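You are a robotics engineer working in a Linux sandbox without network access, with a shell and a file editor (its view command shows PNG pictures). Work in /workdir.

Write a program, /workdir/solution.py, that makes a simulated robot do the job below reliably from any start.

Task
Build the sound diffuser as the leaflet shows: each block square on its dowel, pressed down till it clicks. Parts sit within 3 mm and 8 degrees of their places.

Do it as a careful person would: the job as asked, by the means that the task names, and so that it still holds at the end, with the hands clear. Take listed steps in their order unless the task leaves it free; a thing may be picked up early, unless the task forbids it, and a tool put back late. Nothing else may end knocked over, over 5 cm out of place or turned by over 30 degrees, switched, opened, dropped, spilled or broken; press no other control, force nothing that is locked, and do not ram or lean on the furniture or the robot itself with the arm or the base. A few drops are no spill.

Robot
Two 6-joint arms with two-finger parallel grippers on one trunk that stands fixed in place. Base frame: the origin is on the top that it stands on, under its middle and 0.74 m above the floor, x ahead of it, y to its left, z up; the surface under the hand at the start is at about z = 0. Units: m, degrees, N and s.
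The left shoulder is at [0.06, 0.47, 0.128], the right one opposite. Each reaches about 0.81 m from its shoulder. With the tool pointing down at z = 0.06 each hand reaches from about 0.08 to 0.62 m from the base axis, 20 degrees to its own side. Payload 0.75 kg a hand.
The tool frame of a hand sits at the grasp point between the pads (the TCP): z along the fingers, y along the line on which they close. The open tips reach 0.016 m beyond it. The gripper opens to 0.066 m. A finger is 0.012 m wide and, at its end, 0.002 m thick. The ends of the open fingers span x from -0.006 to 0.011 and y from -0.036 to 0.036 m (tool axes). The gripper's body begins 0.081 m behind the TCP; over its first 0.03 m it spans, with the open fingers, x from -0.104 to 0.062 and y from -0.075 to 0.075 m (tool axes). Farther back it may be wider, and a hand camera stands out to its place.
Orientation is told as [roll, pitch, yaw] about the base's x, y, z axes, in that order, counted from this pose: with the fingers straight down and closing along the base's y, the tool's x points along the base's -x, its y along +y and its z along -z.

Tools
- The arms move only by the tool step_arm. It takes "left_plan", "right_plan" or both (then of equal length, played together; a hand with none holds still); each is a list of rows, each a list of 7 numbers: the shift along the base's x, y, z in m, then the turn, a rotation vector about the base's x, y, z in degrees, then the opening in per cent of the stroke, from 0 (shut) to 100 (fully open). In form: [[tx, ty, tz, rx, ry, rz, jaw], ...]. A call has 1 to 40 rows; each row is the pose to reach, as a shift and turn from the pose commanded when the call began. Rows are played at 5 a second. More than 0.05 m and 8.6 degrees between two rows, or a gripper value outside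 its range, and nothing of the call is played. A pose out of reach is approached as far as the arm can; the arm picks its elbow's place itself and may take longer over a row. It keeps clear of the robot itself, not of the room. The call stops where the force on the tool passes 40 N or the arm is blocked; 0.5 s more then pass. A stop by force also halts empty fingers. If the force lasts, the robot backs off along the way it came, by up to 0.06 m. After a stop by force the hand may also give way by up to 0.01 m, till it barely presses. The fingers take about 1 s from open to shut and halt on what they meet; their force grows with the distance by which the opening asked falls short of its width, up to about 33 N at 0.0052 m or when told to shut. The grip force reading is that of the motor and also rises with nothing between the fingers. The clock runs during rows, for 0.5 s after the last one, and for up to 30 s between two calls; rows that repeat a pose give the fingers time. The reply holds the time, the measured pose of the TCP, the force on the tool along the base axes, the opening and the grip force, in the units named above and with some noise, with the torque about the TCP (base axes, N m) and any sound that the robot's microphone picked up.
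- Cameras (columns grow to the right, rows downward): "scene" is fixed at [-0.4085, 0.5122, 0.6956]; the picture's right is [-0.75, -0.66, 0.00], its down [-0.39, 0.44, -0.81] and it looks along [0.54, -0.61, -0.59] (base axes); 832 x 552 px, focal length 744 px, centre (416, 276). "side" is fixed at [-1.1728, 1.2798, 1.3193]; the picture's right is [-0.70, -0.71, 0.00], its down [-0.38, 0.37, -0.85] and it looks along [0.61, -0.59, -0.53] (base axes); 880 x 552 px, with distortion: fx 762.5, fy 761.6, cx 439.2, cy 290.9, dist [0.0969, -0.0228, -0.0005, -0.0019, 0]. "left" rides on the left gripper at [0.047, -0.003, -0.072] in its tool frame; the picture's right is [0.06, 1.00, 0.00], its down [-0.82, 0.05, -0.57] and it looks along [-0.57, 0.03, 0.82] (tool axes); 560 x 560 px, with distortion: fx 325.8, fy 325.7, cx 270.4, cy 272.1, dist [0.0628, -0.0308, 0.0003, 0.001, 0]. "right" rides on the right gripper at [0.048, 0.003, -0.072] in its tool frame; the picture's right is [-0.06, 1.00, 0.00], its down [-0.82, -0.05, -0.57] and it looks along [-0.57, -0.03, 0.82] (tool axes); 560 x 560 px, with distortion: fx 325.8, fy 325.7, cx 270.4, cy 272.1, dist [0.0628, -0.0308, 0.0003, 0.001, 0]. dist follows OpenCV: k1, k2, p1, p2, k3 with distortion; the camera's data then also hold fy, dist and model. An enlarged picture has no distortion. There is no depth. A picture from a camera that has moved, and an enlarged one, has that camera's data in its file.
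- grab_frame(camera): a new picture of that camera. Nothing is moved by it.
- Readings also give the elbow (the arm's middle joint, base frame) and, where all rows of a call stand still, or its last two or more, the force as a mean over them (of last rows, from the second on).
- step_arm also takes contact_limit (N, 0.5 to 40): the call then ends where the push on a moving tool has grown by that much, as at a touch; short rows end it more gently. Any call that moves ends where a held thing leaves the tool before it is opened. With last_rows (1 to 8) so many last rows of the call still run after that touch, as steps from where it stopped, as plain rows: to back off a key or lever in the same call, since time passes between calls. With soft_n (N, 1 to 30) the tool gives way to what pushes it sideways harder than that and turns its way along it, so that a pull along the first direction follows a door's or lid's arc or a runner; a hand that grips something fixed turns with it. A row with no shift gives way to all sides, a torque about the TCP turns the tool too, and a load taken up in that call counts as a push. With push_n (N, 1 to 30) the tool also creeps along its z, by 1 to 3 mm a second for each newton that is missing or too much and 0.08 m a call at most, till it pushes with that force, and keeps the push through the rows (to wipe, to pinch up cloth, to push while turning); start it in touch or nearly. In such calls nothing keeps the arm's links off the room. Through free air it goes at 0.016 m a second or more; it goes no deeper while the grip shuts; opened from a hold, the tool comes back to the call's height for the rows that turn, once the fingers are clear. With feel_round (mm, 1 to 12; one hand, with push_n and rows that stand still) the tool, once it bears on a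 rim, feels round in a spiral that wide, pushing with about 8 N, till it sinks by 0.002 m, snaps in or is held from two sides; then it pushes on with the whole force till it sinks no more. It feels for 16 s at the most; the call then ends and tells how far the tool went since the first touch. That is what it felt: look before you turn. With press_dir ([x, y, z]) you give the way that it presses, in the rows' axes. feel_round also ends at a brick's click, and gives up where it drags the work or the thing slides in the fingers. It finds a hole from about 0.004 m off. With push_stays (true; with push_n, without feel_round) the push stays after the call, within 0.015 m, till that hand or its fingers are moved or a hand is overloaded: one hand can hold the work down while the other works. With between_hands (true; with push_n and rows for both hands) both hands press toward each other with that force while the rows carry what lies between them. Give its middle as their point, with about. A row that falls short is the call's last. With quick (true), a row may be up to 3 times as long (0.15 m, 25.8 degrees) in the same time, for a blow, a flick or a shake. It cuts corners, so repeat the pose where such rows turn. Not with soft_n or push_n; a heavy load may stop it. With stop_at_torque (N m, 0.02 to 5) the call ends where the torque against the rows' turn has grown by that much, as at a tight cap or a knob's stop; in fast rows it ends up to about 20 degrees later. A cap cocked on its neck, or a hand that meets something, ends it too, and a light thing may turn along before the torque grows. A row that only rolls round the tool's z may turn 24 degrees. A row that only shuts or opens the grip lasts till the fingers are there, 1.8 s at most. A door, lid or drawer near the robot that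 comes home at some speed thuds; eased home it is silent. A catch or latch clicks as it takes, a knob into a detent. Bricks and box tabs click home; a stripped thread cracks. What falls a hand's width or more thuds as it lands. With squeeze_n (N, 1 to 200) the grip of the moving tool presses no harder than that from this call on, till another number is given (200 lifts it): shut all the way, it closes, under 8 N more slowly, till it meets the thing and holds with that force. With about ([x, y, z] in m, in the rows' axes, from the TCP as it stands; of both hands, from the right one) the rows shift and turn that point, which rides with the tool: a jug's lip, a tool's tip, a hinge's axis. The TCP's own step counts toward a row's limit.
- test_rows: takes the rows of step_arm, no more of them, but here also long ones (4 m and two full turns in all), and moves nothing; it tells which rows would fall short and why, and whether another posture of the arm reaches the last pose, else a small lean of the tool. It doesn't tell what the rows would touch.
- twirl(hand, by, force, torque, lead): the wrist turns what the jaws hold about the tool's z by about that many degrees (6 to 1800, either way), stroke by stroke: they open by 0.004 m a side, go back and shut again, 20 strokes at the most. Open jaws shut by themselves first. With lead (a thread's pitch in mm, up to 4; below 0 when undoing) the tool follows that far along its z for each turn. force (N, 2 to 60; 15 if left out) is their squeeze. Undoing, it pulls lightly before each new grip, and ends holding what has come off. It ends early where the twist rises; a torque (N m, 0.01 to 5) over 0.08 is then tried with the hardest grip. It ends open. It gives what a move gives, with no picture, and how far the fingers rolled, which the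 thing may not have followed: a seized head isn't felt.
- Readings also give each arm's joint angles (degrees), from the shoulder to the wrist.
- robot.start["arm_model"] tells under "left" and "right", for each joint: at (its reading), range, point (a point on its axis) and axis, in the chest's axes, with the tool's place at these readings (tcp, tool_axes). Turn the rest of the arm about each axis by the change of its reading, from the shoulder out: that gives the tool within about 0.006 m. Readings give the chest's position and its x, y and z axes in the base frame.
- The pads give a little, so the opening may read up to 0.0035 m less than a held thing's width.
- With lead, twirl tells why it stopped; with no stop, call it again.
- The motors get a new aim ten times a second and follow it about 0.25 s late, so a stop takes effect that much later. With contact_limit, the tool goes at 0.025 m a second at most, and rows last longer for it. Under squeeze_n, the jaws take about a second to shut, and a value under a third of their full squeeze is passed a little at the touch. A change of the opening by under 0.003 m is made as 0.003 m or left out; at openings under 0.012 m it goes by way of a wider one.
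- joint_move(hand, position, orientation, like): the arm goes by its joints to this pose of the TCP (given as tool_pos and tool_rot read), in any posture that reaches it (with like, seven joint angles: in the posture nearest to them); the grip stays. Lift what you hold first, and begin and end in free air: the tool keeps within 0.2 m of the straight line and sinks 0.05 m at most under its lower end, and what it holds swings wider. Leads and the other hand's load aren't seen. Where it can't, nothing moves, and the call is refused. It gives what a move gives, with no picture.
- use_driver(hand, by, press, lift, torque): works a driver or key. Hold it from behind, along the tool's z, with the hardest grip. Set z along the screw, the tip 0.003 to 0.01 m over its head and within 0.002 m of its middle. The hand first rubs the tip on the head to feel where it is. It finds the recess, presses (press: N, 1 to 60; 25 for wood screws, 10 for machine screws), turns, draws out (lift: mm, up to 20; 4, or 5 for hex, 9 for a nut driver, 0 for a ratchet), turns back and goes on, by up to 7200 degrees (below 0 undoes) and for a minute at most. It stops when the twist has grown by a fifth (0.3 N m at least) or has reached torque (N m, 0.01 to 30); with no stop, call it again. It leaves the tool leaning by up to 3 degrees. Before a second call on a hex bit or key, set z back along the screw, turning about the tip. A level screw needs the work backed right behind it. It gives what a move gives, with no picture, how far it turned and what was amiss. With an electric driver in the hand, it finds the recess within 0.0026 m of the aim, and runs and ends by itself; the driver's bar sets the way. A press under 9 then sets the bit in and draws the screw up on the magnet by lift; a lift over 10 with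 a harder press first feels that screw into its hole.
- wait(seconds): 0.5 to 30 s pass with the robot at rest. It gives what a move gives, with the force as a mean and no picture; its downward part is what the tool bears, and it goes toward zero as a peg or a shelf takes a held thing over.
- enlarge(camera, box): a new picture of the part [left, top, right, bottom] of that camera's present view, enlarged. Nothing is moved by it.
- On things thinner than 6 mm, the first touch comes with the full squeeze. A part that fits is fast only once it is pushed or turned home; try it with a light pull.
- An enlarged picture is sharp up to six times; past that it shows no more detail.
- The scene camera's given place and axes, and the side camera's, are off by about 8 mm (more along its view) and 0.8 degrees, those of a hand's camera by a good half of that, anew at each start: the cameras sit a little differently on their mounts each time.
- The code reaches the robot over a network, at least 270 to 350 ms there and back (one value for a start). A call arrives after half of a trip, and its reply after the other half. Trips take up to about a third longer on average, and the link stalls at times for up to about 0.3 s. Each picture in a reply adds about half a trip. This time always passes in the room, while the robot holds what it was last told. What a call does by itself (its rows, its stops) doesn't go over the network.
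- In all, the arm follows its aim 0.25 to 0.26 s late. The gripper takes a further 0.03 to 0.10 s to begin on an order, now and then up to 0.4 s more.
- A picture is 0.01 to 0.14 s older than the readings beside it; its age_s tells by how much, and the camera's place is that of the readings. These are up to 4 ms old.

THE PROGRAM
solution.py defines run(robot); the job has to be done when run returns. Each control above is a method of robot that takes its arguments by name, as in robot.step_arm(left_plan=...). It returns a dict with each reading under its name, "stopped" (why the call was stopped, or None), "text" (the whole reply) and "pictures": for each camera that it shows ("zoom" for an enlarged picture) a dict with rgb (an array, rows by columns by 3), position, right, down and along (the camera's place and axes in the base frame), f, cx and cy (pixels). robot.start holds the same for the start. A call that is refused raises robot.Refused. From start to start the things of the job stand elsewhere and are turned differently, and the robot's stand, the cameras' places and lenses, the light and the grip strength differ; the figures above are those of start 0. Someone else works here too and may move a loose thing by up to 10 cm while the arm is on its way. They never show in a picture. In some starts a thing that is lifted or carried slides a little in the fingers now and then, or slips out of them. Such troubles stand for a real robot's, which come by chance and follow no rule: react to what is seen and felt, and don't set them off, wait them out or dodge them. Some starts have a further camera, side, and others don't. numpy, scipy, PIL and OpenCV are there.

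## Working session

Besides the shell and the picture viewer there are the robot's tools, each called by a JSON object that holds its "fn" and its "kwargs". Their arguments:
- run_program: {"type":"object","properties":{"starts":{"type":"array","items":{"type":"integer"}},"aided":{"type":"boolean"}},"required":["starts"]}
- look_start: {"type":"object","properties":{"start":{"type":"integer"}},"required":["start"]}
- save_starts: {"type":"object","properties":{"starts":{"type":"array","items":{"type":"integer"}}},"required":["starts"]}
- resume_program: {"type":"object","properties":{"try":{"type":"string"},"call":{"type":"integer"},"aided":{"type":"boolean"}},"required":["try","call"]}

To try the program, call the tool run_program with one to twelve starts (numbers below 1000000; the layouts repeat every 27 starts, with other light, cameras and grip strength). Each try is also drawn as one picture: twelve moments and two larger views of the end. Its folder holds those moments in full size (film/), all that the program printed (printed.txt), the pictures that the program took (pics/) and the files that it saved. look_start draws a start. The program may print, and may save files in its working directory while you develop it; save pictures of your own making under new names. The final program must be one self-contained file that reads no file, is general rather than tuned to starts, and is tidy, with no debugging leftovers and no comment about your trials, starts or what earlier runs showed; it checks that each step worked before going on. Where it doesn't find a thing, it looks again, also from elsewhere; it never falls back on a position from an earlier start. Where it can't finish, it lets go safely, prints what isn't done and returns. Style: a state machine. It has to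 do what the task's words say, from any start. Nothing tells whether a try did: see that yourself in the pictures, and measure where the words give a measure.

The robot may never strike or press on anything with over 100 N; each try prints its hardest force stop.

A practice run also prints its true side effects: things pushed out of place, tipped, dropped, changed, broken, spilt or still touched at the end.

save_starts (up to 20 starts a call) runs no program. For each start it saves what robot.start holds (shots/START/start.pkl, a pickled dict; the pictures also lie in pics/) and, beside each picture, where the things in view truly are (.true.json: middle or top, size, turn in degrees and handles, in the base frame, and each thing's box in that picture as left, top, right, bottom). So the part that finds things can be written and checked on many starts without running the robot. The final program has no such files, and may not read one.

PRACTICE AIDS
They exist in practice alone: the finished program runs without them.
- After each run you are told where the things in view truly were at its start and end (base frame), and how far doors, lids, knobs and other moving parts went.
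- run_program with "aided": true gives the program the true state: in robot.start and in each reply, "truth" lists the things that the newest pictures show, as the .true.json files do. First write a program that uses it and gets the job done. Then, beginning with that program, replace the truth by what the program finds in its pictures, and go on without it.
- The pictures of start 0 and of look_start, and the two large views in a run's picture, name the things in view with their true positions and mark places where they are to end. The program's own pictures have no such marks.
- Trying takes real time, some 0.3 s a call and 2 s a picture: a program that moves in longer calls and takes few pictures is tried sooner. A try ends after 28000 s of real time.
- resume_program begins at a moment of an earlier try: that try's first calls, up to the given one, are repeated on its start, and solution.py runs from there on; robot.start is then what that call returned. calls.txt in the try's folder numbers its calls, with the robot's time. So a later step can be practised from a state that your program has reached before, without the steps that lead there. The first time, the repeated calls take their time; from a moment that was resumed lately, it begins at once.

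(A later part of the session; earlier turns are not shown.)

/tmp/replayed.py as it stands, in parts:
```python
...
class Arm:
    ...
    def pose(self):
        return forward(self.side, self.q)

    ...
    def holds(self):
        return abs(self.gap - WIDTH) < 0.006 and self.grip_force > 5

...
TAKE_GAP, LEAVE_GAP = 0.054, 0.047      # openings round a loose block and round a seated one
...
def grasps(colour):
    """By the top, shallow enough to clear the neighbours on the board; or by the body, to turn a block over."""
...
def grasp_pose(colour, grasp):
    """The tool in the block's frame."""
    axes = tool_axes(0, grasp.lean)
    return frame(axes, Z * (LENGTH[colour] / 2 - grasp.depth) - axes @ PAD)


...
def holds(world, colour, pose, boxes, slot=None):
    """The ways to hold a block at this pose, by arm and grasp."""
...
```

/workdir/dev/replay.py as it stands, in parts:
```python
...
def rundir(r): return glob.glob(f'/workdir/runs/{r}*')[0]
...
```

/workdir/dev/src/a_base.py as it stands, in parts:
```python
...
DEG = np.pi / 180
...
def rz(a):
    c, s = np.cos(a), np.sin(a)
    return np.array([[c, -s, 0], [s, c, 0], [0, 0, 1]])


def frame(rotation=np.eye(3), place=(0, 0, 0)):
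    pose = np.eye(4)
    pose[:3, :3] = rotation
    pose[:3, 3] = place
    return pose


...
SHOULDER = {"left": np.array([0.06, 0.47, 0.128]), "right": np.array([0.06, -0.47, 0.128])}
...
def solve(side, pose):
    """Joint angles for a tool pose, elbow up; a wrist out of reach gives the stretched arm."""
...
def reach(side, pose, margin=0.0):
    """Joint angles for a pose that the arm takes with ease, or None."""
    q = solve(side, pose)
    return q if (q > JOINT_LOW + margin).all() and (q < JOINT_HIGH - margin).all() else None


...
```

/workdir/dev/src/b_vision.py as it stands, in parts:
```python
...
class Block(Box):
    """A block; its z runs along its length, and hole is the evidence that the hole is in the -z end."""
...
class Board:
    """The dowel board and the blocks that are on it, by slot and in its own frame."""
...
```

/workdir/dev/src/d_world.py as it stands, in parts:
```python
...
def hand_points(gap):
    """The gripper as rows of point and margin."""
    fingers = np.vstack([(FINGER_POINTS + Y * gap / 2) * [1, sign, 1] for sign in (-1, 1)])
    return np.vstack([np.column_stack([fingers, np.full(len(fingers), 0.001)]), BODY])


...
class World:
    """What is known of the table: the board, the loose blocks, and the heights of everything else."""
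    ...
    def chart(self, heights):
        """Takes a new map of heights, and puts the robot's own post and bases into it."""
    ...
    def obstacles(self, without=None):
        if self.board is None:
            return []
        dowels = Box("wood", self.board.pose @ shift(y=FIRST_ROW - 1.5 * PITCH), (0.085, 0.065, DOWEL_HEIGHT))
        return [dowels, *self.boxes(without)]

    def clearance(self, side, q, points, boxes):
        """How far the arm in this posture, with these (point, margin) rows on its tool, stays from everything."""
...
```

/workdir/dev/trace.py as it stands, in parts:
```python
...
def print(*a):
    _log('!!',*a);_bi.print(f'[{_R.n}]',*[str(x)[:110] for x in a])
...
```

```bash
cd /workdir/dev; cat src/e_plan.py; cat trace.py replay.py lib.py ed.py hm.py build.sh
```

```text
# --------------------------------------------------------------------------------------- planning

PAD = np.array([0.002, 0.0, 0.008])     # where the fingers pinch, in the tool's frame
TAKE_GAP, LEAVE_GAP = 0.054, 0.047      # openings round a loose block and round a seated one
ROOM = 0.012                            # kept to everything on the way

Grasp = namedtuple("Grasp", "lean depth by_top cost")   # the lean from the block's axis, the pads' depth under its top
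Hold = namedtuple("Hold", "cost pose slot")             # pose is the block's, turned so that the grasp fits it
Move = namedtuple("Move", "block side grasp start end")


def grasps(colour):
    """By the top, shallow enough to clear the neighbours on the board; or by the body, to turn a block over."""
    by_top = [Grasp(lean * DEG, sink - 0.008 * np.cos(lean * DEG) - 0.009 * np.sin(lean * DEG), True, cost + abs(lean - 18) / 80)
              for lean in (10, 18, 26, 33, 40) for sink, cost in ((0.023, 0.0), (0.017, 0.15))]
    by_body = [Grasp(sign * lean * DEG, LENGTH[colour] * (0.38 if lean < 90 else 0.5), False, abs(lean - 48) / 150)
               for lean in (40, 48, 56, 66, 78, 90, 132) for sign in (-1, 1)]
    return by_top + by_body


def grasp_pose(colour, grasp):
    """The tool in the block's frame."""
    axes = tool_axes(0, grasp.lean)
    return frame(axes, Z * (LENGTH[colour] / 2 - grasp.depth) - axes @ PAD)


def seat_pose(colour, slot):
    return slot_pose(slot) @ shift(z=LENGTH[colour] / 2)


def entry_height(board, slot):
    """How far above its seat a block clears the dowel and the neighbours."""
    return max([DOWEL_HEIGHT] + [2 * block.half[2] for other, block in board.seated.items()
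                                 if max(abs(other[0] - slot[0]), abs(other[1] - slot[1])) == 1])


def hold_cost(world, side, tool, lift, gap, boxes):
    """How awkward a tool pose is that has to be reached from lift above; None where it can't be done."""
    postures = reach(side, tool), reach(side, shift(z=lift) @ tool)
    if postures[0] is None or postures[1] is None:
        return None
    clear = world.clearance(side, postures[0], hand_points(gap), boxes)
    if clear < 0.0015:
        return None
    slack = min((postures - JOINT_LOW).min(), (JOINT_HIGH - postures).min())
    twist = 0.08 * abs(postures[0][3]) + 0.04 * abs(postures[0][5])
    return max(0, 1 - clear / 0.01) ** 2 + 0.4 * max(0, 1 - slack / (12 * DEG)) + twist


def holds(world, colour, pose, boxes, slot=None):
    """The ways to hold a block at this pose, by arm and grasp."""
    lift, gap = (0.04, TAKE_GAP) if slot is None else (entry_height(world.board, slot) + 0.008, LEAVE_GAP)
    found = {}
    for grasp in grasps(colour):
        if not grasp.by_top and slot is not None or grasp.by_top and abs(pose[2, 2]) < 0.7:
            continue
        relative = grasp_pose(colour, grasp)
        for quarter, side in itertools.product(range(4), SHOULDER):
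            turned = pose @ frame(rz(quarter * np.pi / 2))
            tool = turned @ relative
            if tool[2, 2] < 0.05 and abs(tool[2, 1]) < 0.72:
                cost = hold_cost(world, side, tool, lift, gap, boxes)
                if cost is not None:
                    keep_cheaper(found, (side, grasp), Hold(cost + grasp.cost / 2, turned, slot))
    return found


def keep_cheaper(table, key, hold):
    if key not in table or hold.cost < table[key].cost:
        table[key] = hold


def spots(world, block, count):
    """Free places on the table, as (cost, place): roomy ones on the block's way to the board come first."""
    taken = np.uint8(world.heights > 0)
    for box in world.boxes(block):
        GRID.fill(taken, box.corners(), 1)
    room = cv2.distanceTransform(1 - taken, cv2.DIST_L2, 5) * GRID.cell
    places = GRID.points()
    cost = sum(np.linalg.norm(places[..., :2] - pose[:2, 3], axis=2) for pose in (block.pose, world.board.pose))
    cost += 15 * np.maximum(0.08 - room, 0)
    arm_length = np.min([np.linalg.norm(places[..., :2] - shoulder[:2], axis=2) for shoulder in SHOULDER.values()], axis=0)
    cost[(room < 0.042) | (places[..., 0] < 0.08) | (arm_length < 0.2) | (arm_length > 0.58)] = 99
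    found = []
    while len(found) < count and cost.min() < 99:
        row, column = np.unravel_index(cost.argmin(), cost.shape)
        found.append((cost[row, column], places[row, column]))
        cv2.circle(cost, (int(column), int(row)), int(0.045 / GRID.cell), 99, -1)
    return found


def plan_move(world, block, side_in_use, thorough):
    """The first move of the shortest chain that ends with the block on a dowel, or None."""
    colour, board, boxes = block.colour, world.board, world.obstacles(block)
    starts, onward = holds(world, colour, block.pose, boxes), {}
    if not starts:
        return None
    for slot in SLOTS:
        if LEAFLET[slot[0]][slot[1]] == colour and slot not in board.seated:
            for key, hold in holds(world, colour, board.pose @ seat_pose(colour, slot), boxes, slot).items():
                keep_cheaper(onward, key, hold)
    rests = None
    for _ in range(5 if thorough else 2):
        choices = [(starts[key].cost + onward[key].cost + 0.15 * (key[0] != side_in_use), key) for key in starts if key in onward]
        if choices:
            key = min(choices)[1]
            return Move(block, *key, starts[key], onward[key])
        if rests is None:
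            postures = [(yaw, False) for yaw in (0, 30, 60)] + [(yaw, True) for yaw in range(0, 360, 60) if thorough]
            rests = [(cost, holds(world, colour, resting(colour, place, yaw * DEG, lying).pose, boxes))
                     for cost, place in spots(world, block, 24 if thorough else 7) for yaw, lying in postures]
        before = dict(onward)
        for cost, ways in rests:
            rest = min([ways[key].cost + before[key].cost for key in ways if key in before], default=None)
            for key, hold in ways.items() if rest is not None else ():
                keep_cheaper(onward, key, hold._replace(cost=2 + cost + rest + hold.cost))
    return None


def raised(side, q, level):
    """A posture with the tool at this level or above, drawn in as far as that takes."""
    pose = forward(side, q)
    inward = rz(q[0]) @ -X
    for drawn in (0, 0.02, 0.04, 0.07, 0.1, -0.04):
        lifted = reach(side, shift(*(inward * drawn + Z * max(level - pose[2, 3], 0))) @ pose)
        if lifted is not None:
            return lifted
    return q


def find_way(world, side, start, goal, points, boxes):
    """Postures from start to goal that keep clear of everything, as low as can be."""
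    ends = [(forward(side, q), min(world.clearance(side, q, points, boxes), ROOM) - 0.002) for q in (start, goal)]

    def free(q):
        tool = forward(side, q)
        needed = min(ROOM, *(clear + 0.1 * distance(tool, end) for end, clear in ends))
        return world.clearance(side, q, points, boxes) > needed

    for tucked, level in itertools.product((False, True), (0, 0.08, 0.105, 0.13, 0.16, 0.19, 0.23, 0.28)):
        corners = [start, raised(side, start, level), raised(side, goal, level), goal]
        if tucked:
            corners[2:2] = [np.array([np.clip(q[0], -60 * DEG, 60 * DEG), -3 * DEG, 85 * DEG, 0, 70 * DEG, q[5]])
                            for q in corners[1:3]]
        path = [q for a, b in zip(corners, corners[1:]) if abs(a - b).max() > 1e-3 for q in [*swing(side, a, b), b]]
        if all(free(q) and free((q + last) / 2) for last, q in zip([start, *path], path)):
            return path or [goal]
    raise NoWay(f"no free way for the {side} arm")


def vantages(world, arm, target, distances, leans=(-10, 5, 20), rolls=(0,)):
    """Postures from which the arm's camera sees a point."""
    points, boxes, found = hand_points(arm.gap), world.obstacles(), []
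    for yaw, lean, roll, away in itertools.product(range(0, 360, 30), leans, rolls, distances):
        q = reach(arm.side, arm.looking(target, away, tool_axes(yaw * DEG, lean * DEG, roll * DEG)), 3 * DEG)
        if q is not None and world.clearance(arm.side, q, points, boxes) > 0.02:
            found.append(q)
    return found


def effort(start, goal):
    return float(np.linalg.norm((goal - start) * [2, 1.5, 1, 1, 1, 0.5]))




# ---- dev tracing (not part of the final file)
import pickle as _pk, time as _tm, builtins as _bi, traceback as _tb, os as _os
_U=np.array([57.3]*3+[1000]*3)
class _Rec:
    def __init__(s,robot):
        s._r=robot;s.start=robot.start;s.Refused=robot.Refused;s.f=open('rec.pkl','wb');s.n=0;s.t=0;s._put('start',{},robot.start)
    def _put(s,name,kw,r):
        if isinstance(r,dict): r={**r,'pictures':{k:{**p,'rgb':cv2.imencode('.png',p['rgb'])[1]} for k,p in r['pictures'].items()}}
        _pk.dump((name,kw,r),s.f);s.f.flush()
    def __getattr__(s,name):
        def call(**kw):
            s.n+=1
            try: r=getattr(s._r,name)(**kw)
            except s.Refused as e: s._put(name,kw,str(e));raise
            s._put(name,kw,r);s.t=r.get('time_s',s.t)
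            h=[l for l in r['text'].split('\n') if l.startswith('heard')]
            if h or r['stopped']: _log('   <',name,h,r['stopped'])
            return r
        return call
_R=None;_LF=None;_JOB=None;_STOP=globals().get('_STOP')
def _log(*a):
    with np.printoptions(precision=1,suppress=True,linewidth=200):
        _bi.print(f'[{_R.n} {_R.t:.0f}]',*[round(x,2) if isinstance(x,float) else x for x in a],file=_LF,flush=True)
def print(*a):
    _log('!!',*a);_bi.print(f'[{_R.n}]',*[str(x)[:110] for x in a])
def _wrap(cls,name,after=None,before=None):
    f=getattr(cls,name)
    def g(self,*a,**k):
        b=before(self,*a,**k) if before else None
        r=f(self,*a,**k)
        if after: after(self,r,b,*a,**k)
        return r
    g.__name__=name;setattr(cls,name,g)
def _bl(b): return f'{b.colour} {np.round(b.pose[:3,3]*1e3).astype(int)} z{np.round(b.pose[:3,2],2)} yaw{heading(b.pose[:3,2] if abs(b.pose[2,2])<.7 else b.pose[:3,0])/DEG:.0f} h{b.hole:.1f}'
def _chosen(j,r,b):
    m=j.move
    if r in(j.approach,j.peek): _log('MOVE',_bl(m.block),m.side,f'lean{m.grasp.lean/DEG:.0f} d{m.grasp.depth*1e3:.0f}',round(m.start.cost,2),round(m.end.cost,2),m.end.slot,m.end.pose[:3,3]*1e3,f'cpu{_tm.process_time():.0f}')
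def _studied(j,r,b):
    for s,a in j.arms.items(): _log(s,a.offsets/DEG,difference(a.mount,a.given_mount)*_U)
    _log('board',j.world.board.pose[:3,3]*1e3,heading(j.world.board.pose[:3,0])/DEG,'blocks',len(j.world.blocks))
    for x in j.world.blocks: _log('  ',_bl(x))
    _pk.dump(([(x.colour,x.pose,x.hole) for x in j.world.blocks],j.world.board.pose,j.world.heights),open('world.pkl','wb'))
    if _STOP=='study': raise SystemExit
_FITS=[]
def _fitted(f,r,b,view,guess,parts,*a,**k): _FITS.append((f,view,guess,parts))
def _last(n):
    fs=_FITS[n:];best=max(fs,key=lambda e:e[0].support)[0] if fs else None;del _FITS[:-60]
    return f'fits{len(fs)} sup{best.support:.2f} n{best.count}' if fs else ''
def _install():
    _wrap(Fit,'__init__',_fitted)
    _wrap(Job,'choose',_chosen);_wrap(Job,'study',_studied)
    _wrap(Job,'check_hold',lambda j,r,b:_log(' hold',_last(b[0]),difference(j.held,b[1])*_U),lambda j:(len(_FITS),j.held))
    _wrap(Job,'check_board',lambda j,r,b,*a:_log(' board',_last(b[0]),difference(j.world.board.pose,b[1])*_U),lambda j,*a:(len(_FITS),j.world.board.pose))
    _wrap(Job,'relocate',lambda j,r,b,v,k:_log(' seen',_last(max(len(_FITS)-2,0)),difference(k.pose,b)*_U,round(k.hole,1)),lambda j,v,k:k.pose)
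    _wrap(Job,'foot_offset',lambda j,r,b:_log('   foot',r*1e3))
    _wrap(Arm,'settle',lambda a,r,b,*x,**k:_log('   settle',_R.n-b,r*1e3),lambda a,*x,**k:_R.n)
    _wrap(Arm,'push',lambda a,r,b,p,q,f:_log('   push',f,r,a.reply[a.side+'_wrist_force'],(a.pose@q-p@q)[:3,3]*1e3))
def run(robot):
    global _R,_LF,_JOB
    _R=robot if type(robot).__name__=='Replay' else _Rec(robot);_LF=open('trace.txt','w');_install();_JOB=Job(_R)
    try: _JOB.run()
    except SystemExit: pass
    except Exception: _log(_tb.format_exc());_bi.print(_tb.format_exc()[-500:])
    _bi.print('seated',len(_JOB.world.board.seated) if _JOB.world.board else None,'cpu',round(_tm.process_time()))
"""replay(run, upto, own=True): runs the program on recorded replies; returns its namespace."""
import pickle,cv2,os,glob,numpy as np
class Replay:
    class Refused(Exception): pass
    def __init__(s,d,upto,hook=None):
        s.f=open(d+'/rec.pkl','rb');s.n=0;s.t=0;s.upto=upto;s.start=s._get()[2];s.dev=0
    def _get(s):
        name,kw,r=pickle.load(s.f)
        if isinstance(r,dict): r['pictures']={k:{**p,'rgb':cv2.imdecode(p['rgb'],1)} for k,p in r['pictures'].items()}
        return name,kw,r
    def __getattr__(s,name):
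        def call(**kw):
            s.n+=1
            if s.n>s.upto: raise SystemExit
            try: n,k,r=s._get()
            except EOFError: raise SystemExit
            if n!=name: print('diverged at',s.n,n,name);raise SystemExit
            if isinstance(r,str): raise s.Refused(r)
            s.t=r.get('time_s',s.t);s.last=r;return r
        return call
def rundir(r): return glob.glob(f'/workdir/runs/{r}*')[0]
def replay(r,upto=10**9,own=True,pre=None):
    d=rundir(r);ns={}
    src=open(d+'/solution.py').read() if own else ''.join(open(f).read() for f in sorted(glob.glob('/workdir/dev/src/*.py')))+open('/workdir/dev/trace.py').read()
    open('/tmp/replayed.py','w').write(src);exec(compile(src,'/tmp/replayed.py','exec'),ns);os.makedirs('/tmp/rp',exist_ok=True);cwd=os.getcwd();os.chdir('/tmp/rp')
    if pre: pre(ns)
    ns['run'](Replay(d,upto));os.chdir(cwd);return ns
def records(r):
    R=Replay(rundir(r),0);n=0
    yield 0,'start',{},R.start
    while True:
        try: e=R._get()
        except EOFError: return
        n+=1;yield (n,*e)
import glob,pickle,sys,time,os
for _f in sorted(glob.glob('/workdir/dev/src/*.py')): exec(compile(open(_f).read(),_f,'exec'))
np.set_printoptions(precision=2,suppress=True,linewidth=170)
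U=np.array([57.3]*3+[1000]*3)
def draw(v,boxes=(),dowels=(),sc=1,text='',gamma=1):
    im=cv2.resize(v.rgb,None,fx=sc,fy=sc,interpolation=cv2.INTER_CUBIC).clip(0,255)
    im=(255*(im/255)**gamma).astype('u1')
    rows=[box_edges(v,b) for b in boxes]+([disc_edges(dowels)] if len(dowels) else [])
    for E in rows:
        for u in v.project(E[:,:3]):
            if abs(u).max()<5000: cv2.circle(im,tuple(int(x) for x in ((u+.5)*sc-.5)*16),14,(255,0,255),-1,cv2.LINE_AA,4)
    cs,_=cv2.findContours(v.fingers.astype('u1'),0,1);cv2.drawContours(im,[(c*sc).astype('i4') for c in cs],-1,(0,120,255))
    cv2.putText(im,text,(5,im.shape[0]-8),0,.6,(255,255,255),2)
    return im
def sheet(ims,n=3,f='/workdir/m.png'):
    ims=list(ims)
    while len(ims)%n: ims.append(ims[0]*0)
    cv2.imwrite(f,np.vstack([np.hstack(ims[i:i+n]) for i in range(0,len(ims),n)])[...,::-1])
def sub(f,*pairs):
    p=f if f.startswith('/') else '/workdir/dev/src/'+f;s=open(p).read()
    for a,b in zip(pairs[::2],pairs[1::2]):
        assert s.count(a)==1,(f,a,s.count(a));s=s.replace(a,b)
    open(p,'w').write(s)
def between(f,a,b,new):
    p='/workdir/dev/src/'+f;s=open(p).read();assert s.count(a)==1,(a,s.count(a));i=s.index(a);j=s.index(b,i+len(a)) if b else len(s)
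    open(p,'w').write(s[:i]+new+s[j:])
from lib import *
from replay import rundir
def hmap(heights,boxes,sc=2):
    im=cv2.applyColorMap(np.uint8(np.sqrt(np.clip(heights/.3,0,1))*255),cv2.COLORMAP_VIRIDIS)[...,::-1].copy();im[heights>.9]=90
    im=cv2.resize(im,None,fx=sc,fy=sc,interpolation=0)
    col=dict(cream=(255,240,200),yellow=(255,200,0),red=(255,40,40),teal=(0,220,220),brown=(160,90,40),wood=(220,170,110),brass=(255,255,0))
    for b in boxes:
        c=(b.corners()[:,1::-1]-GRID.low[::-1])/GRID.cell*sc+sc/2;cv2.polylines(im,[cv2.convexHull(c.astype('i4'))],True,col[b.colour],1)
    return im[::-1,::-1].copy()
if __name__=='__main__':
    ims=[]
    for r in sys.argv[1:]:
        bl,B,h=pickle.load(open(rundir(r)+'/world.pkl','rb'));ims.append(hmap(h,[Block(c,p) for c,p,_ in bl]+Board(B).boxes()))
    sheet(ims,2)
#!/bin/bash
# build.sh            -> final solution; build.sh probe.py -> sources plus a dev run()
cd /workdir/dev; cat src/*.py $@ > ../solution.py; python3 -m py_compile ../solution.py && wc -l ../solution.py
```

```bash
cd /workdir/dev; cat src/f_job.py
```

```text
# ---------------------------------------------------------------------------------------- the job

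OUTWARD = {"left": 1, "right": -1}
SURVEY = ((0.10, 0.03), (0.13, 0.22), (0.30, 0.26), (0.30, 0.46), (0.52, 0.46), (0.57, 0.29), (0.48, 0.08))  # x, y outward
IN_HAND = np.array([0.8 * DEG, 2 * DEG, 0.8 * DEG, 0.002, 0.001, 0.002])        # how far a held block may be off
MAX_TROUBLES = 60


def percent(gap):
    return 100 * gap / STROKE


class Job:
    """The state machine: each state is a method that returns the next one."""

    def __init__(self, robot):
        self.robot = robot
        self.arms = {side: Arm(robot, side) for side in SHOULDER}
        self.arm = self.arms["left"]
        self.world = World()
        self.views = []         # of the survey under way
        self.move = None        # the move under way
        self.held = None        # the pose of its block in the tool's frame, while that is in the fingers
        self.troubles = 0

    def run(self):
        state = self.begin
        while state is not None:
            try:
                state = state()
            except (Trouble, self.robot.Refused) as trouble:
                self.troubles += 1
                print(f"{state.__name__}: {trouble}")
                state = self.recover if self.troubles < MAX_TROUBLES else None

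    # ------------------------------------------------------------------------------------- helpers

    def look(self):
        view = self.arm.view(self.world.tone)
        self.world.tone = view.table
        return view

    def travel(self, goal):
        arm, points, block = self.arm, hand_points(self.arm.gap), None
        if self.held is not None:
            block = self.move.block
            points = np.vstack([points, np.pad(apply(self.held, LATTICE * block.half), ((0, 0), (0, 1)))])
        arm.follow(find_way(self.world, arm.side, arm.q, goal, points, self.world.obstacles(block)))

    def parking(self, side):
        return solve(side, frame(tool_axes(0), (0.3, 0.44 * OUTWARD[side], 0.24)))

    def use(self, side):
        """Makes this the arm at work, with the other one out of the way."""
        if side != self.arm.side:
            self.travel(self.parking(self.arm.side))
            self.arm = self.arms[side]

    def look_from(self, postures, cost):
        """A view from the cheapest of these postures that the arm gets to; None if there is none."""
        for q in sorted(postures, key=cost)[:5]:
            try:
                self.travel(q)
            except NoWay:
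                continue
            return self.look()
        return None

    def look_at(self, target, distances, unlike=(), leans=(-10, 5, 20)):
        """A view of a point from a handy place, away from where the given views were taken."""
        def cost(q):
            eye = forward(self.arm.side, q) @ self.arm.mount
            return effort(self.arm.q, q) - 25 * min([0.15, *(distance(eye, view.pose) for view in unlike)])

        return self.look_from(vantages(self.world, self.arm, target, distances, leans), cost)

    def nearer_side(self, point):
        return "left" if point[1] + 0.08 * OUTWARD[self.arm.side] > 0 else "right"

    def sweep(self):
        """Views of the table's half on the side of the arm at work."""
        for x, y in SURVEY:
            view = self.look_at(np.array([x, y * OUTWARD[self.arm.side], 0.02]), (0.27, 0.32), self.views[-3:])
            self.views += [view] if view else []

    def find_board(self):
        """Looks for the board anywhere in front of the robot; returns the view and the fit."""
        board = self.world.board or Board(None)
        for x, y in ((0.3, 0), (0.2, 0), (0.38, 0), (0.3, 0.15), (0.3, -0.15)):
            view = self.look_at(np.array([x, y, FACE_Z]), (0.36,), leans=(5, 20, 35))
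            fit = view and board.search(view)
            if fit and fit.support > 0.6 and fit.count > 90:
                board.pose = fit.pose if board.pose is None else board.pose
                self.world.board = board
                return view, fit
        raise Trouble("can't find the board")

    def check_board(self, view, others):
        """Corrects the board's pose by a view; tells whether the view showed it where it was expected."""
        board = self.world.board
        for doubt, radii in ((spread(0.3, 0.5, 1.5, 1), (5, 3, 2)), (spread(0.3, 3, 8, 1), (24, 12, 6, 3, 2))):
            fit = board.fit(view, doubt, radii, others, frame(rz(heading(board.pose[:3, 0])), (*board.pose[:2, 3], FACE_Z)))
            if fit.support > 0.55 and fit.count > 15:
                board.pose = fit.pose
                return True
        return False

    def relocate(self, view, block):
        """Corrects a loose block's pose, and which end has the hole, by a close view."""
        others = self.world.boxes(block)
        fit = max((fit_block(view, block, spread(0.7, 5, 4, 2), radii, others) for radii in ((8, 4, 2), (24, 12, 6, 3, 2))),
                  key=lambda fit: fit.support)
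        if fit.support < 0.55 or fit.count < 12:
            raise Trouble(f"the {block.colour} block isn't where it was")
        block.pose, block.hole = fit.pose, min(block.hole, 2)
        block.add_evidence(2 * hole_evidence(view, block, others))

    def check_hold(self):
        """Measures how the block sits in the fingers; returns the view."""
        arm, block = self.arm, self.move.block
        if not arm.holds():
            raise Trouble(f"the {block.colour} block has left the fingers")
        view = self.look()
        block.pose = view.tool @ self.held
        others = self.world.boxes(block)
        best = fit_block(view, block, IN_HAND, (6, 3, 2), others, held=True)
        if best.support < 0.7:
            for turn, slide in itertools.product((0, -6, 6, -14, 14, -26, 26), (0, 0.004, 0.009, -0.004)):
                slipped = frame(ry(turn * DEG), PAD) @ shift(*-PAD) @ self.held
                block.pose = shift(z=-slide) @ view.tool @ slipped
                fit = fit_block(view, block, IN_HAND, (12, 6, 3, 2), others, held=True)
                best = fit if fit.support > best.support + 0.08 else best
        block.pose = best.pose
        if best.support < 0.4:
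            raise Trouble(f"can't see how the {block.colour} block sits in the fingers")
        self.held = inverse(view.tool) @ best.pose
        return view

    def tool_for(self, block_pose):
        return block_pose @ inverse(self.held)

    def over_seat(self, height):
        """The tool pose that has the held block this far above its seat."""
        board, end = self.world.board.pose, self.move.end
        quarter = round(heading(board[:3, :3].T @ end.pose[:3, 0]) / (np.pi / 2))
        return self.tool_for(board @ seat_pose(self.move.block.colour, end.slot) @ frame(rz(quarter * np.pi / 2), Z * height))

    def foot(self):
        return self.held @ shift(z=-self.move.block.half[2])

    def foot_offset(self):
        """Where the held block's hole is, from the foot of its dowel."""
        return (inverse(self.world.board.pose @ slot_pose(self.move.end.slot)) @ self.arm.pose @ self.foot())[:3, 3]

    def posture(self, tool):
        q = reach(self.arm.side, tool, -5 * DEG)
        if q is None:
            raise Trouble(f"out of the {self.arm.side} arm's reach")
        return q

    def let_go(self, gap):
        """Opens the fingers and lifts them off the block."""
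        self.arm.grip(percent(gap))
        self.held = None
        self.arm.line(shift(z=self.move.grasp.depth + 0.024) @ self.arm.pose, 0.012)

    # -------------------------------------------------------------------------------------- states

    def begin(self):
        for side, arm in self.arms.items():
            arm.jump(self.parking(side))
        return self.study

    def study(self):
        """Each arm finds the board, calibrates itself on it, and looks over its half of the table."""
        world, sightings, self.views = self.world, [], []
        for side in sorted(self.arms, key=lambda side: side != self.arm.side):
            self.use(side)
            view, fit = self.find_board()
            postures = vantages(world, self.arm, fit.pose[:3, 3], (0.25, 0.32, 0.4), (-5, 10, 25, 40), (-25, 0, 25))
            tried = []
            while view and len(tried) < 14:
                tried.append(self.arm.q)
                self.views.append(view)
                if fit.support > 0.6 and fit.count > 60:
                    sightings.append((view, inverse(view.pose) @ fit.pose))
                    calibrate(self.arms, world.board, sightings)
                if sum(seen.side == side for seen, _ in sightings) == 8:
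                    break
                view = self.look_from(postures, lambda q: 0.3 * effort(self.arm.q, q) - min(effort(q, old) for old in tried))
                fit = view and world.board.search(view, world.board.pose)
            else:
                raise Trouble(f"the {side} arm saw the board too seldom")
            self.sweep()
        for view in self.views:
            self.arms[view.side].locate(view)
        world.find_blocks(self.views)
        world.carve(self.views)
        self.views = []
        return self.choose

    def choose(self):
        """Takes up the leaflet's first step that isn't done, with the block that is easiest to get."""
        world = self.world
        colours = [colour for colour in LENGTH if any(LEAFLET[i][j] == colour and (i, j) not in world.board.seated for i, j in SLOTS)]
        if not colours:
            return self.finish
        blocks = [block for block in world.blocks if block.colour == colours[0]]
        if not blocks:
            raise Trouble(f"no {colours[0]} block in sight")
        blocks.sort(key=lambda block: (block.failures, block.pose[2, 2] < 0.9, distance(block.pose, self.arm.pose)))
        for thorough, block in itertools.product((False, True), blocks):
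            self.move = plan_move(world, block, self.arm.side, thorough)
            if self.move:
                return self.approach if block.hole >= 1 or abs(block.pose[2, 2]) > 0.7 else self.peek
        raise Trouble(f"no way to take a {colours[0]} block")

    def peek(self):
        """Looks at an end of a lying block, to learn which one has the hole."""
        block = self.move.block
        self.use(self.move.side)

        def cost(q):
            eye = forward(self.arm.side, q) @ self.arm.mount
            end, size = nearer_end(eye, block)
            sight_line = np.linspace(apply(block.pose, Z * end * block.half[2]), eye[:3, 3], 20)
            screened = box_distances(sight_line, self.world.boxes(block)).min() < 0.008
            return effort(self.arm.q, q) - 300 * min(size, 0.03) + 20 * screened

        view = self.look_from(vantages(self.world, self.arm, block.pose[:3, 3], (0.18, 0.24), (10, 22, 34)), cost)
        if view:
            self.relocate(view, block)
        block.hole = max(block.hole, 1)
        return self.choose

    def approach(self):
        """Looks at the block from just short of the grasp."""
        world, (block, side, grasp, start, _) = self.world, self.move
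        self.use(side)
        arm = self.arm
        arm.jaw = percent(TAKE_GAP)
        tool = start.pose @ grasp_pose(block.colour, grasp)
        stands = [reach(side, shift(z=up) @ tool @ shift(z=-back)) for up in (0.015, 0.035, 0.06) for back in (0.065, 0.045)]
        stands = [q for q in stands if q is not None and world.clearance(side, q, hand_points(TAKE_GAP), world.obstacles()) > 0.006]
        if stands:
            self.travel(stands[0])
        view = self.look() if stands else self.look_at(block.pose[:3, 3], (0.16, 0.2, 0.26))
        if view is None:
            raise Trouble(f"no view of the {block.colour} block")
        before = block.pose
        self.relocate(view, block)
        if distance(block.pose, before) > 0.008 or angle(block.pose, before) > 10 * DEG:
            return self.choose
        self.move = self.move._replace(start=start._replace(pose=block.pose @ inverse(before) @ start.pose))
        return self.take

    def take(self):
        arm, (block, _, grasp, start, _) = self.arm, self.move
        relative = grasp_pose(block.colour, grasp)
        tool = start.pose @ relative
        self.travel(self.posture(shift(z=0.038) @ tool))
        arm.line(tool, 0.012)
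        if arm.settle(tool, 0.0013, tries=3) > 0.004:
            raise Trouble("something is in the fingers' way")
        arm.grip(SHUT)
        if not arm.holds():
            raise Trouble(f"missed the {block.colour} block")
        self.held = inverse(arm.pose) @ start.pose
        turn = difference(self.held, inverse(relative))[1]
        self.held = frame(ry(turn) @ relative[:3, :3].T, self.held[:3, 3] * [1, 0, 1])
        arm.line(shift(z=0.035) @ tool, 0.012)
        self.check_hold()
        return self.set_down if self.move.end.slot is None else self.line_up

    def set_down(self):
        """Rests the block on the table, the way that the next grasp needs."""
        arm, block, end = self.arm, self.move.block, self.move.end
        self.travel(self.posture(shift(z=0.025) @ self.tool_for(end.pose)))
        self.check_hold()
        tool = self.tool_for(end.pose)
        self.posture(tool)
        arm.line(shift(z=0.005) @ tool, 0.01)
        arm.line(shift(z=-0.0015) @ tool, 0.003)
        if not arm.holds():
            raise Trouble(f"the {block.colour} block has left the fingers")
        block.pose = frame(end.pose[:3, :3], (*(arm.pose @ self.held)[:2, 3], end.pose[2, 3]))
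        self.let_go(TAKE_GAP + 0.006)
        return self.choose

    def line_up(self):
        """Brings the block over its dowel, and measures both in one picture."""
        height = entry_height(self.world.board, self.move.end.slot)
        self.travel(self.posture(self.over_seat(height + 0.012)))
        self.sight()
        return self.insert

    def sight(self):
        view = self.check_hold()
        if not self.check_board(view, self.world.blocks):
            raise Trouble("the board isn't where it was")

    def insert(self):
        """Lowers the block between its neighbours till the dowel is in the hole."""
        arm, height = self.arm, entry_height(self.world.board, self.move.end.slot)
        for attempt in range(8):
            if self.foot_offset()[2] > height - 0.002 > DOWEL_HEIGHT:
                arm.line(self.over_seat(height + 0.005), 0.005)
                arm.settle(self.over_seat(height + 0.005), 0.0009, self.foot(), 4)
                arm.line(self.over_seat(max(height - 0.008, DOWEL_HEIGHT + 0.004)), 0.004)
                if self.foot_offset()[2] > height - 0.002:
                    arm.line(self.over_seat(height + 0.006), 0.005)
                    self.sight()
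                    continue
            arm.line(self.over_seat(DOWEL_HEIGHT + 0.003), 0.008)
            self.sight()
            arm.settle(self.over_seat(DOWEL_HEIGHT + 0.003), 0.0007, self.foot(), 4)
            arm.line(self.over_seat(0.005), 0.003)
            if self.foot_offset()[2] < DOWEL_HEIGHT - 0.004:
                return self.press
        raise Trouble("the dowel doesn't go into the hole")

    def press(self):
        arm = self.arm
        for force in (24, 32, 40):
            if arm.push(self.over_seat(0), self.foot(), force):
                return self.release
        raise Trouble("no click")

    def release(self):
        world, block, slot = self.world, self.move.block, self.move.end.slot
        self.arm.follow([self.arm.q])
        world.blocks.remove(block)
        world.board.seated[slot] = Box(block.colour, seat_pose(block.colour, slot), block.half)
        self.let_go(LEAVE_GAP)
        return self.choose

    def recover(self):
        return None

    def finish(self):
        self.travel(self.parking(self.arm.side))
        return None


def run(robot):
    Job(robot).run()
```

```bash
cd /workdir/dev; python3 hm.py 015_start0 015_start7 015_start14 015_start16; for r in 0 7 14 16; do cat ../runs/015_start$r/trace.txt | cut -c1-150 | head -30; done | head -70
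```

```text
[64 158] left [ 0.9 -0.2 -0.1 -3.  -0.1  3.2] [-0.2 -0.1  0.2  0.1 -2.1 -6.9]
[64 158] right [-0.9 -0.4  0.5  1.4  0.3 -2.1] [-0.6 -0.1 -0.2 -0.5  3.7 -2.5]
[64 158] board [325.    8.7  27. ] -90.17 blocks 18
[64 158]    yellow [121  26  18] z[-0.4   0.92  0.  ] yaw114 h0.4
[64 158]    teal [486  -6  18] z[-0.05 -1.    0.  ] yaw-93 h2.0
[64 158]    teal [349 270  20] z[-0.79 -0.61 -0.  ] yaw-143 h0.9
[64 158]    red [ 121 -110   17] z[ 0.96  0.28 -0.  ] yaw16 h0.0
[64 158]    brown [ 492 -152   18] z[-0.04  1.   -0.01] yaw92 h0.2
[64 158]    yellow [217 188  19] z[-0.59  0.81  0.  ] yaw126 h2.1
[64 158]    teal [ 381 -333   18] z[-0.99  0.15 -0.  ] yaw171 h0.0
[64 158]    brown [576 287  19] z[0.95 0.31 0.  ] yaw18 h0.5
[64 158]    brown [ 196 -255   19] z[ 0.88  0.47 -0.  ] yaw28 h0.0
[64 158]    teal [ 256 -366   18] z[ 0.62  0.78 -0.  ] yaw51 h0.0
[64 158]    cream [122 104  15] z[0. 0. 1.] yaw29 h2.8
[64 158]    yellow [ 288 -157   18] z[ 0.82 -0.57  0.  ] yaw-35 h1.2
[64 158]    red [ 352 -519   19] z[ 0.91  0.41 -0.  ] yaw24 h0.0
[64 158]    red [ 496 -365   18] z[ 0.64 -0.77  0.  ] yaw-50 h0.5
[64 158]    red [222 280  19] z[ 0.75 -0.67  0.  ] yaw-42 h0.4
[64 158]    cream [ 399 -172   15] z[-0.  0.  1.] yaw54 h4.5
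[64 158]    cream [  43 -321   15] z[ 0. -0.  1.] yaw19 h1.0
[64 158]    brown [ 613 -307   18] z[ 0.29  0.96 -0.  ] yaw73 h0.0
[64 158] !! choose: no way to take a cream block
[65 155] left [-0.9  0.1  0.1  0.4 -1.1  1.6] [ 0.1 -0.2  0.1  0.4  3.7 -1.5]
[65 155] right [-0.1  0.1 -0.3 -1.5  2.9 -0.4] [-0.1  0.5 -0.1  4.3  2.5 -1.2]
[65 155] board [362.6  33.6  27. ] -95.17 blocks 20
[65 155]    yellow [159 287  19] z[0.81 0.59 0.  ] yaw36 h0.0
[65 155]    yellow [204  80  20] z[-0.51  0.86 -0.  ] yaw121 h3.8
[65 155]    teal [ 213 -112   19] z[-0.06 -1.    0.  ] yaw-93 h2.6
[65 155]    red [75 85 20] z[ 0.05 -1.    0.01] yaw-87 h1.6
[65 155]    red [ 91 -83  19] z[-1.   -0.03  0.  ] yaw-178 h0.5
[65 155]    brown [ 349 -363   18] z[-0.18 -0.98  0.  ] yaw-100 h0.2
[65 155]    red [344 222  18] z[ 0.99 -0.1   0.  ] yaw-6 h0.7
[65 155]    yellow [ 343 -202   19] z[-0.07 -1.    0.  ] yaw-94 h1.0
[65 155]    cream [163 168  15] z[0. 0. 1.] yaw-3 h4.5
[65 155]    cream [260 289  15] z[ 0. -0.  1.] yaw81 h1.1
[65 155]    teal [ 556 -180   19] z[-0.9   0.44 -0.  ] yaw154 h3.0
[65 155]    brown [471 349  18] z[0.04 1.   0.  ] yaw88 h2.4
[65 155]    cream [ 227 -346   15] z[-0.  0.  1.] yaw25 h1.5
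[65 155]    brown [ 543 -346   19] z[ 0.45 -0.89  0.  ] yaw-63 h1.6
[65 155]    brown [ 143 -317   18] z[-0.14  0.99 -0.  ] yaw98 h1.5
[65 155]    cream [ 280 -166   15] z[-0.  0.  1.] yaw73 h3.2
[65 155]    teal [ 416 -226   17] z[-0.31 -0.95  0.  ] yaw-108 h0.6
[65 155]    red [ 427 -432   18] z[-0.4  -0.92  0.  ] yaw-114 h0.3
[65 155]    teal [377 328  18] z[-0.9  -0.44 -0.  ] yaw-154 h0.5
[65 155]    yellow [596 374  17] z[0.73 0.69 0.  ] yaw43 h1.6
[65 155] !! choose: no way to take a cream block
[64 181] left [ 0.7 -0.2  0.3 -1.4 -1.1  2.5] [ 0.1 -0.5  0.2  1.  -1.5 -1.3]
[64 181] right [-0.8 -0.  -0.3  1.8 -0.1  4. ] [  0.3   0.4   0.1   4.2   5.6 -14.2]
[64 181] board [316.2  46.6  27. ] 0.53 blocks 20
[64 181]    yellow [205 258  18] z[-0.93  0.37 -0.  ] yaw159 h1.5
[64 181]    yellow [406 234  18] z[-0.23 -0.97 -0.  ] yaw-103 h3.7
[64 181]    brown [296 231  19] z[ 0.24 -0.97 -0.  ] yaw-76 h2.1
[64 181]    red [ 207 -115   18] z[-0.48  0.88  0.  ] yaw119 h2.4
[64 181]    teal [ 85 142  18] z[-0.91  0.4   0.01] yaw156 h2.1
[64 181]    brown [410 -99  17] z[1.   0.01 0.01] yaw1 h0.9
[64 181]    cream [83 44 14] z[ 0. -0.  1.] yaw0 h2.9
[64 181]    cream [152  49  15] z[0. 0. 1.] yaw63 h8.0
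[64 181]    cream [ 97 270  16] z[ 0. -0.  1.] yaw69 h0.9
[64 181]    brown [ 172 -249   19] z[-1. -0.  0.] yaw-180 h0.3
[64 181]    yellow [  21 -139   18] z[ 0.54  0.84 -0.  ] yaw58 h0.5
[64 181]    teal [ 451 -401   20] z[1.   0.03 0.  ] yaw2 h0.0
[64 181]    red [ 477 -194   19] z[-0.62  0.78 -0.  ] yaw129 h0.4
[64 181]    red [333 347  18] z[-0.69  0.72 -0.  ] yaw134 h0.0
[64 181]    teal [ 341 -180   18] z[ 0.95  0.31 -0.  ] yaw18 h0.0
[64 181]    cream [434 323  14] z[ 0. -0.  1.] yaw84 h1.6
[64 181]    teal [ 398 -283   20] z[-0.04 -1.    0.  ] yaw-92 h0.5
[64 181]    red [ 332 -292   19] z[-0.04  1.   -0.  ] yaw92 h0.7
[64 181]    yellow [  70 -307   19] z[ 0.23  0.97 -0.  ] yaw77 h0.5
[64 181]    brown [ 545 -299   18] z[-0.82  0.57 -0.  ] yaw146 h0.1
[64 181] !! choose: no way to take a cream block
```

View /workdir/m.png

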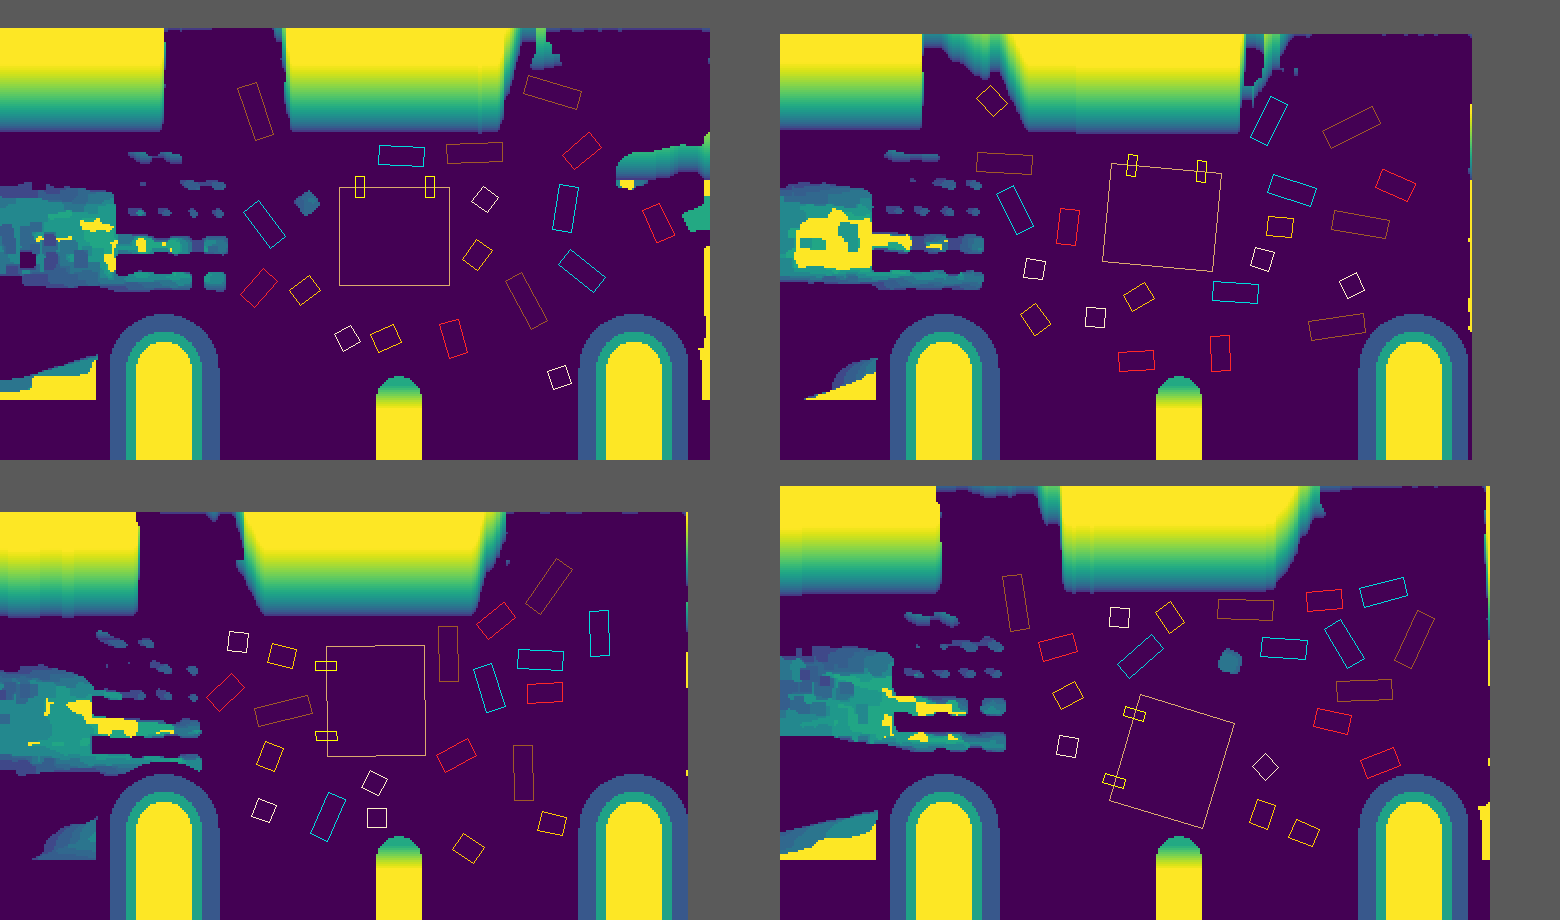

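View /workdir/start0/pics/000_scene.png

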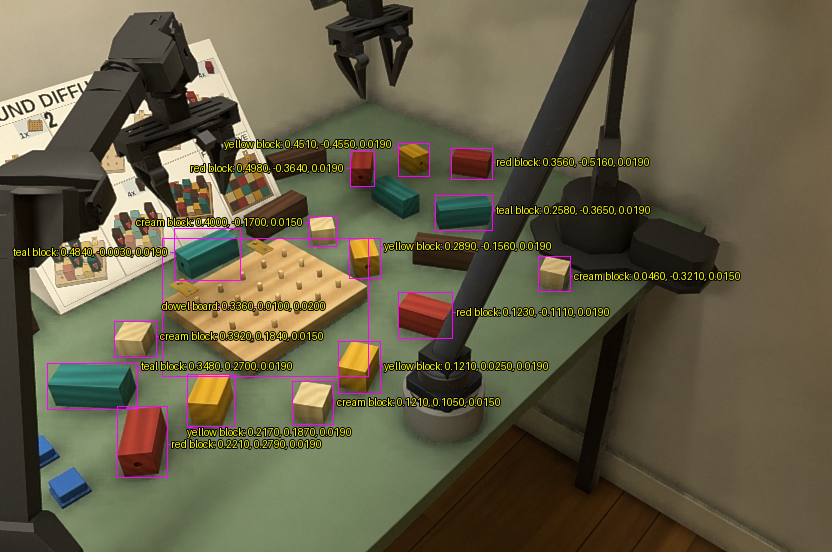

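```bash
cd /workdir/dev; cat > w.py <<'EOF'
from lib import *
from replay import rundir
def load(r):
    bl,B,h=pickle.load(open(rundir(r)+'/world.pkl','rb'))
    w=World();w.board=Board(B);w.blocks=[Block(c,p) for c,p,_ in bl]
    for b,(_,_,ho) in zip(w.blocks,bl): b.hole=ho
    w.chart(h);return w
EOF
cat > t8.py <<'EOF'
from w import *
w=load('015_start7')
for b in w.blocks:
    if b.colour!='cream': continue
    boxes=w.obstacles(b)
    t=time.time();s=holds(w,'cream',b.pose,boxes);print(b.pose[:3,3],len(s),time.time()-t)
    for g in grasps('cream')[:4]:
        for side in SHOULDER:
          for k in range(4):
            tool=b.pose@frame(rz(k*np.pi/2))@grasp_pose('cream',g)
            q=reach(side,tool)
            print(side,k,round(g.lean/DEG),round(g.depth,4),tool[:3,3],tool[2,2].round(2),None if q is None else w.clearance(side,q,hand_points(TAKE_GAP),boxes), solve(side,tool)/DEG)
    break
EOF
python3 t8.py
```

```text
[0.16 0.17 0.01] 22 0.04246020317077637
left 0 10 0.0136 [0.16 0.17 0.02] -0.99 0.005564793732192209 [-77.06   4.87 127.14  13.25  45.86 -83.4 ]
left 1 10 0.0136 [0.16 0.17 0.02] -0.99 0.0056321789818052055 [ -73.2    11.41  117.68    3.65   60.23 -162.51]
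left 2 10 0.0136 [0.16 0.17 0.02] -0.98 0.005537245184602795 [-65.68   8.72 121.71 -11.18  54.54 123.98]
left 3 10 0.0136 [0.16 0.17 0.02] -0.98 0.005577750896071054 [-68.64   1.7  131.47  -6.95  37.75  29.26]
right 0 10 0.0136 [0.16 0.17 0.02] -0.99 None [83.85 70.45 11.44 -9.98 97.62 85.21]
right 1 10 0.0136 [0.16 0.17 0.02] -0.99 None [80.48 70.03 11.44  1.25 88.82 -6.68]
right 2 10 0.0136 [0.16 0.17 0.02] -0.98 None [ 77.86  70.55  11.44  10.08  99.74 -97.82]
right 3 10 0.0136 [0.16 0.17 0.02] -0.98 None [ 81.16  70.9   11.44  -1.02 107.83 173.67]
left 0 10 0.0076 [0.16 0.17 0.03] -0.99 0.011564743769444639 [-77.05   4.05 126.74  12.98  47.05 -83.01]
left 1 10 0.0076 [0.16 0.17 0.03] -0.99 0.011632129019057576 [ -73.19   10.68  117.31    3.61   61.33 -162.43]
left 2 10 0.0076 [0.16 0.17 0.03] -0.98 0.011537195221855107 [-65.67   7.95 121.33 -11.02  55.67 123.72]
left 3 10 0.0076 [0.16 0.17 0.03] -0.98 0.011577700933323287 [-68.63   0.82 131.06  -6.75  39.03  29.02]
right 0 10 0.0076 [0.16 0.17 0.03] -0.99 None [83.85 69.92 11.44 -9.99 98.13 85.12]
right 1 10 0.0076 [0.16 0.17 0.03] -0.99 None [80.48 69.48 11.44  1.25 89.37 -6.67]
right 2 10 0.0076 [0.16 0.17 0.03] -0.98 None [ 77.86  70.03  11.44  10.1  100.24 -97.73]
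right 3 10 0.0076 [0.16 0.17 0.03] -0.98 None [ 81.16  70.41  11.44  -1.03 108.32 173.66]
left 0 18 0.0126 [0.16 0.17 0.03] -0.95 0.0055622381086234 [-82.23   4.71 128.86  24.93  45.65 -96.96]
left 1 18 0.0126 [0.16 0.17 0.03] -0.95 0.005627129797333205 [ -74.63   16.12  111.77    5.73   69.2  -164.71]
left 2 18 0.0126 [0.16 0.17 0.03] -0.95 0.005539800808171747 [-61.53  11.55 118.97 -17.96  60.18 131.71]
left 3 18 0.0126 [0.16 0.17 0.03] -0.95 0.005582800080543051 [-66.12  -1.45 137.07 -16.93  29.1   40.33]
right 0 18 0.0126 [0.16 0.17 0.03] -0.95 None [ 86.36  70.93  11.44 -18.04  97.19  86.73]
right 1 18 0.0126 [0.16 0.17 0.03] -0.95 0.005627129797333618 [80.16 57.83 36.35  2.44 68.18 -7.63]
right 2 18 0.0126 [0.16 0.17 0.03] -0.95 None [ 75.43  71.11  11.44  18.   100.94 -98.89]
right 3 18 0.0126 [0.16 0.17 0.03] -0.95 None [ 81.4   71.67  11.44  -1.9  115.01 173.6 ]
left 0 18 0.0066 [0.16 0.17 0.03] -0.95 0.011562188145875583 [-82.22   3.84 128.48  24.44  46.78 -96.24]
left 1 18 0.0066 [0.16 0.17 0.03] -0.95 0.011627079834585684 [ -74.63   15.42  111.43    5.69   70.23 -164.6 ]
left 2 18 0.0066 [0.16 0.17 0.03] -0.95 0.011539750845424041 [-61.52  10.79 118.62 -17.77  61.23 131.32]
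left 3 18 0.0066 [0.16 0.17 0.03] -0.95 0.01158275011779528 [-66.12  -2.43 136.66 -16.24  30.43  39.54]
right 0 18 0.0066 [0.16 0.17 0.03] -0.95 None [ 86.36  70.41  11.44 -18.06  97.68  86.57]
right 1 18 0.0066 [0.16 0.17 0.03] -0.95 0.011627079834585934 [80.16 57.67 35.52  2.42 69.17 -7.59]
right 2 18 0.0066 [0.16 0.17 0.03] -0.95 None [ 75.43  70.6   11.44  18.04 101.43 -98.73]
right 3 18 0.0066 [0.16 0.17 0.03] -0.95 None [ 81.4   71.2   11.44  -1.91 115.49 173.58]
```

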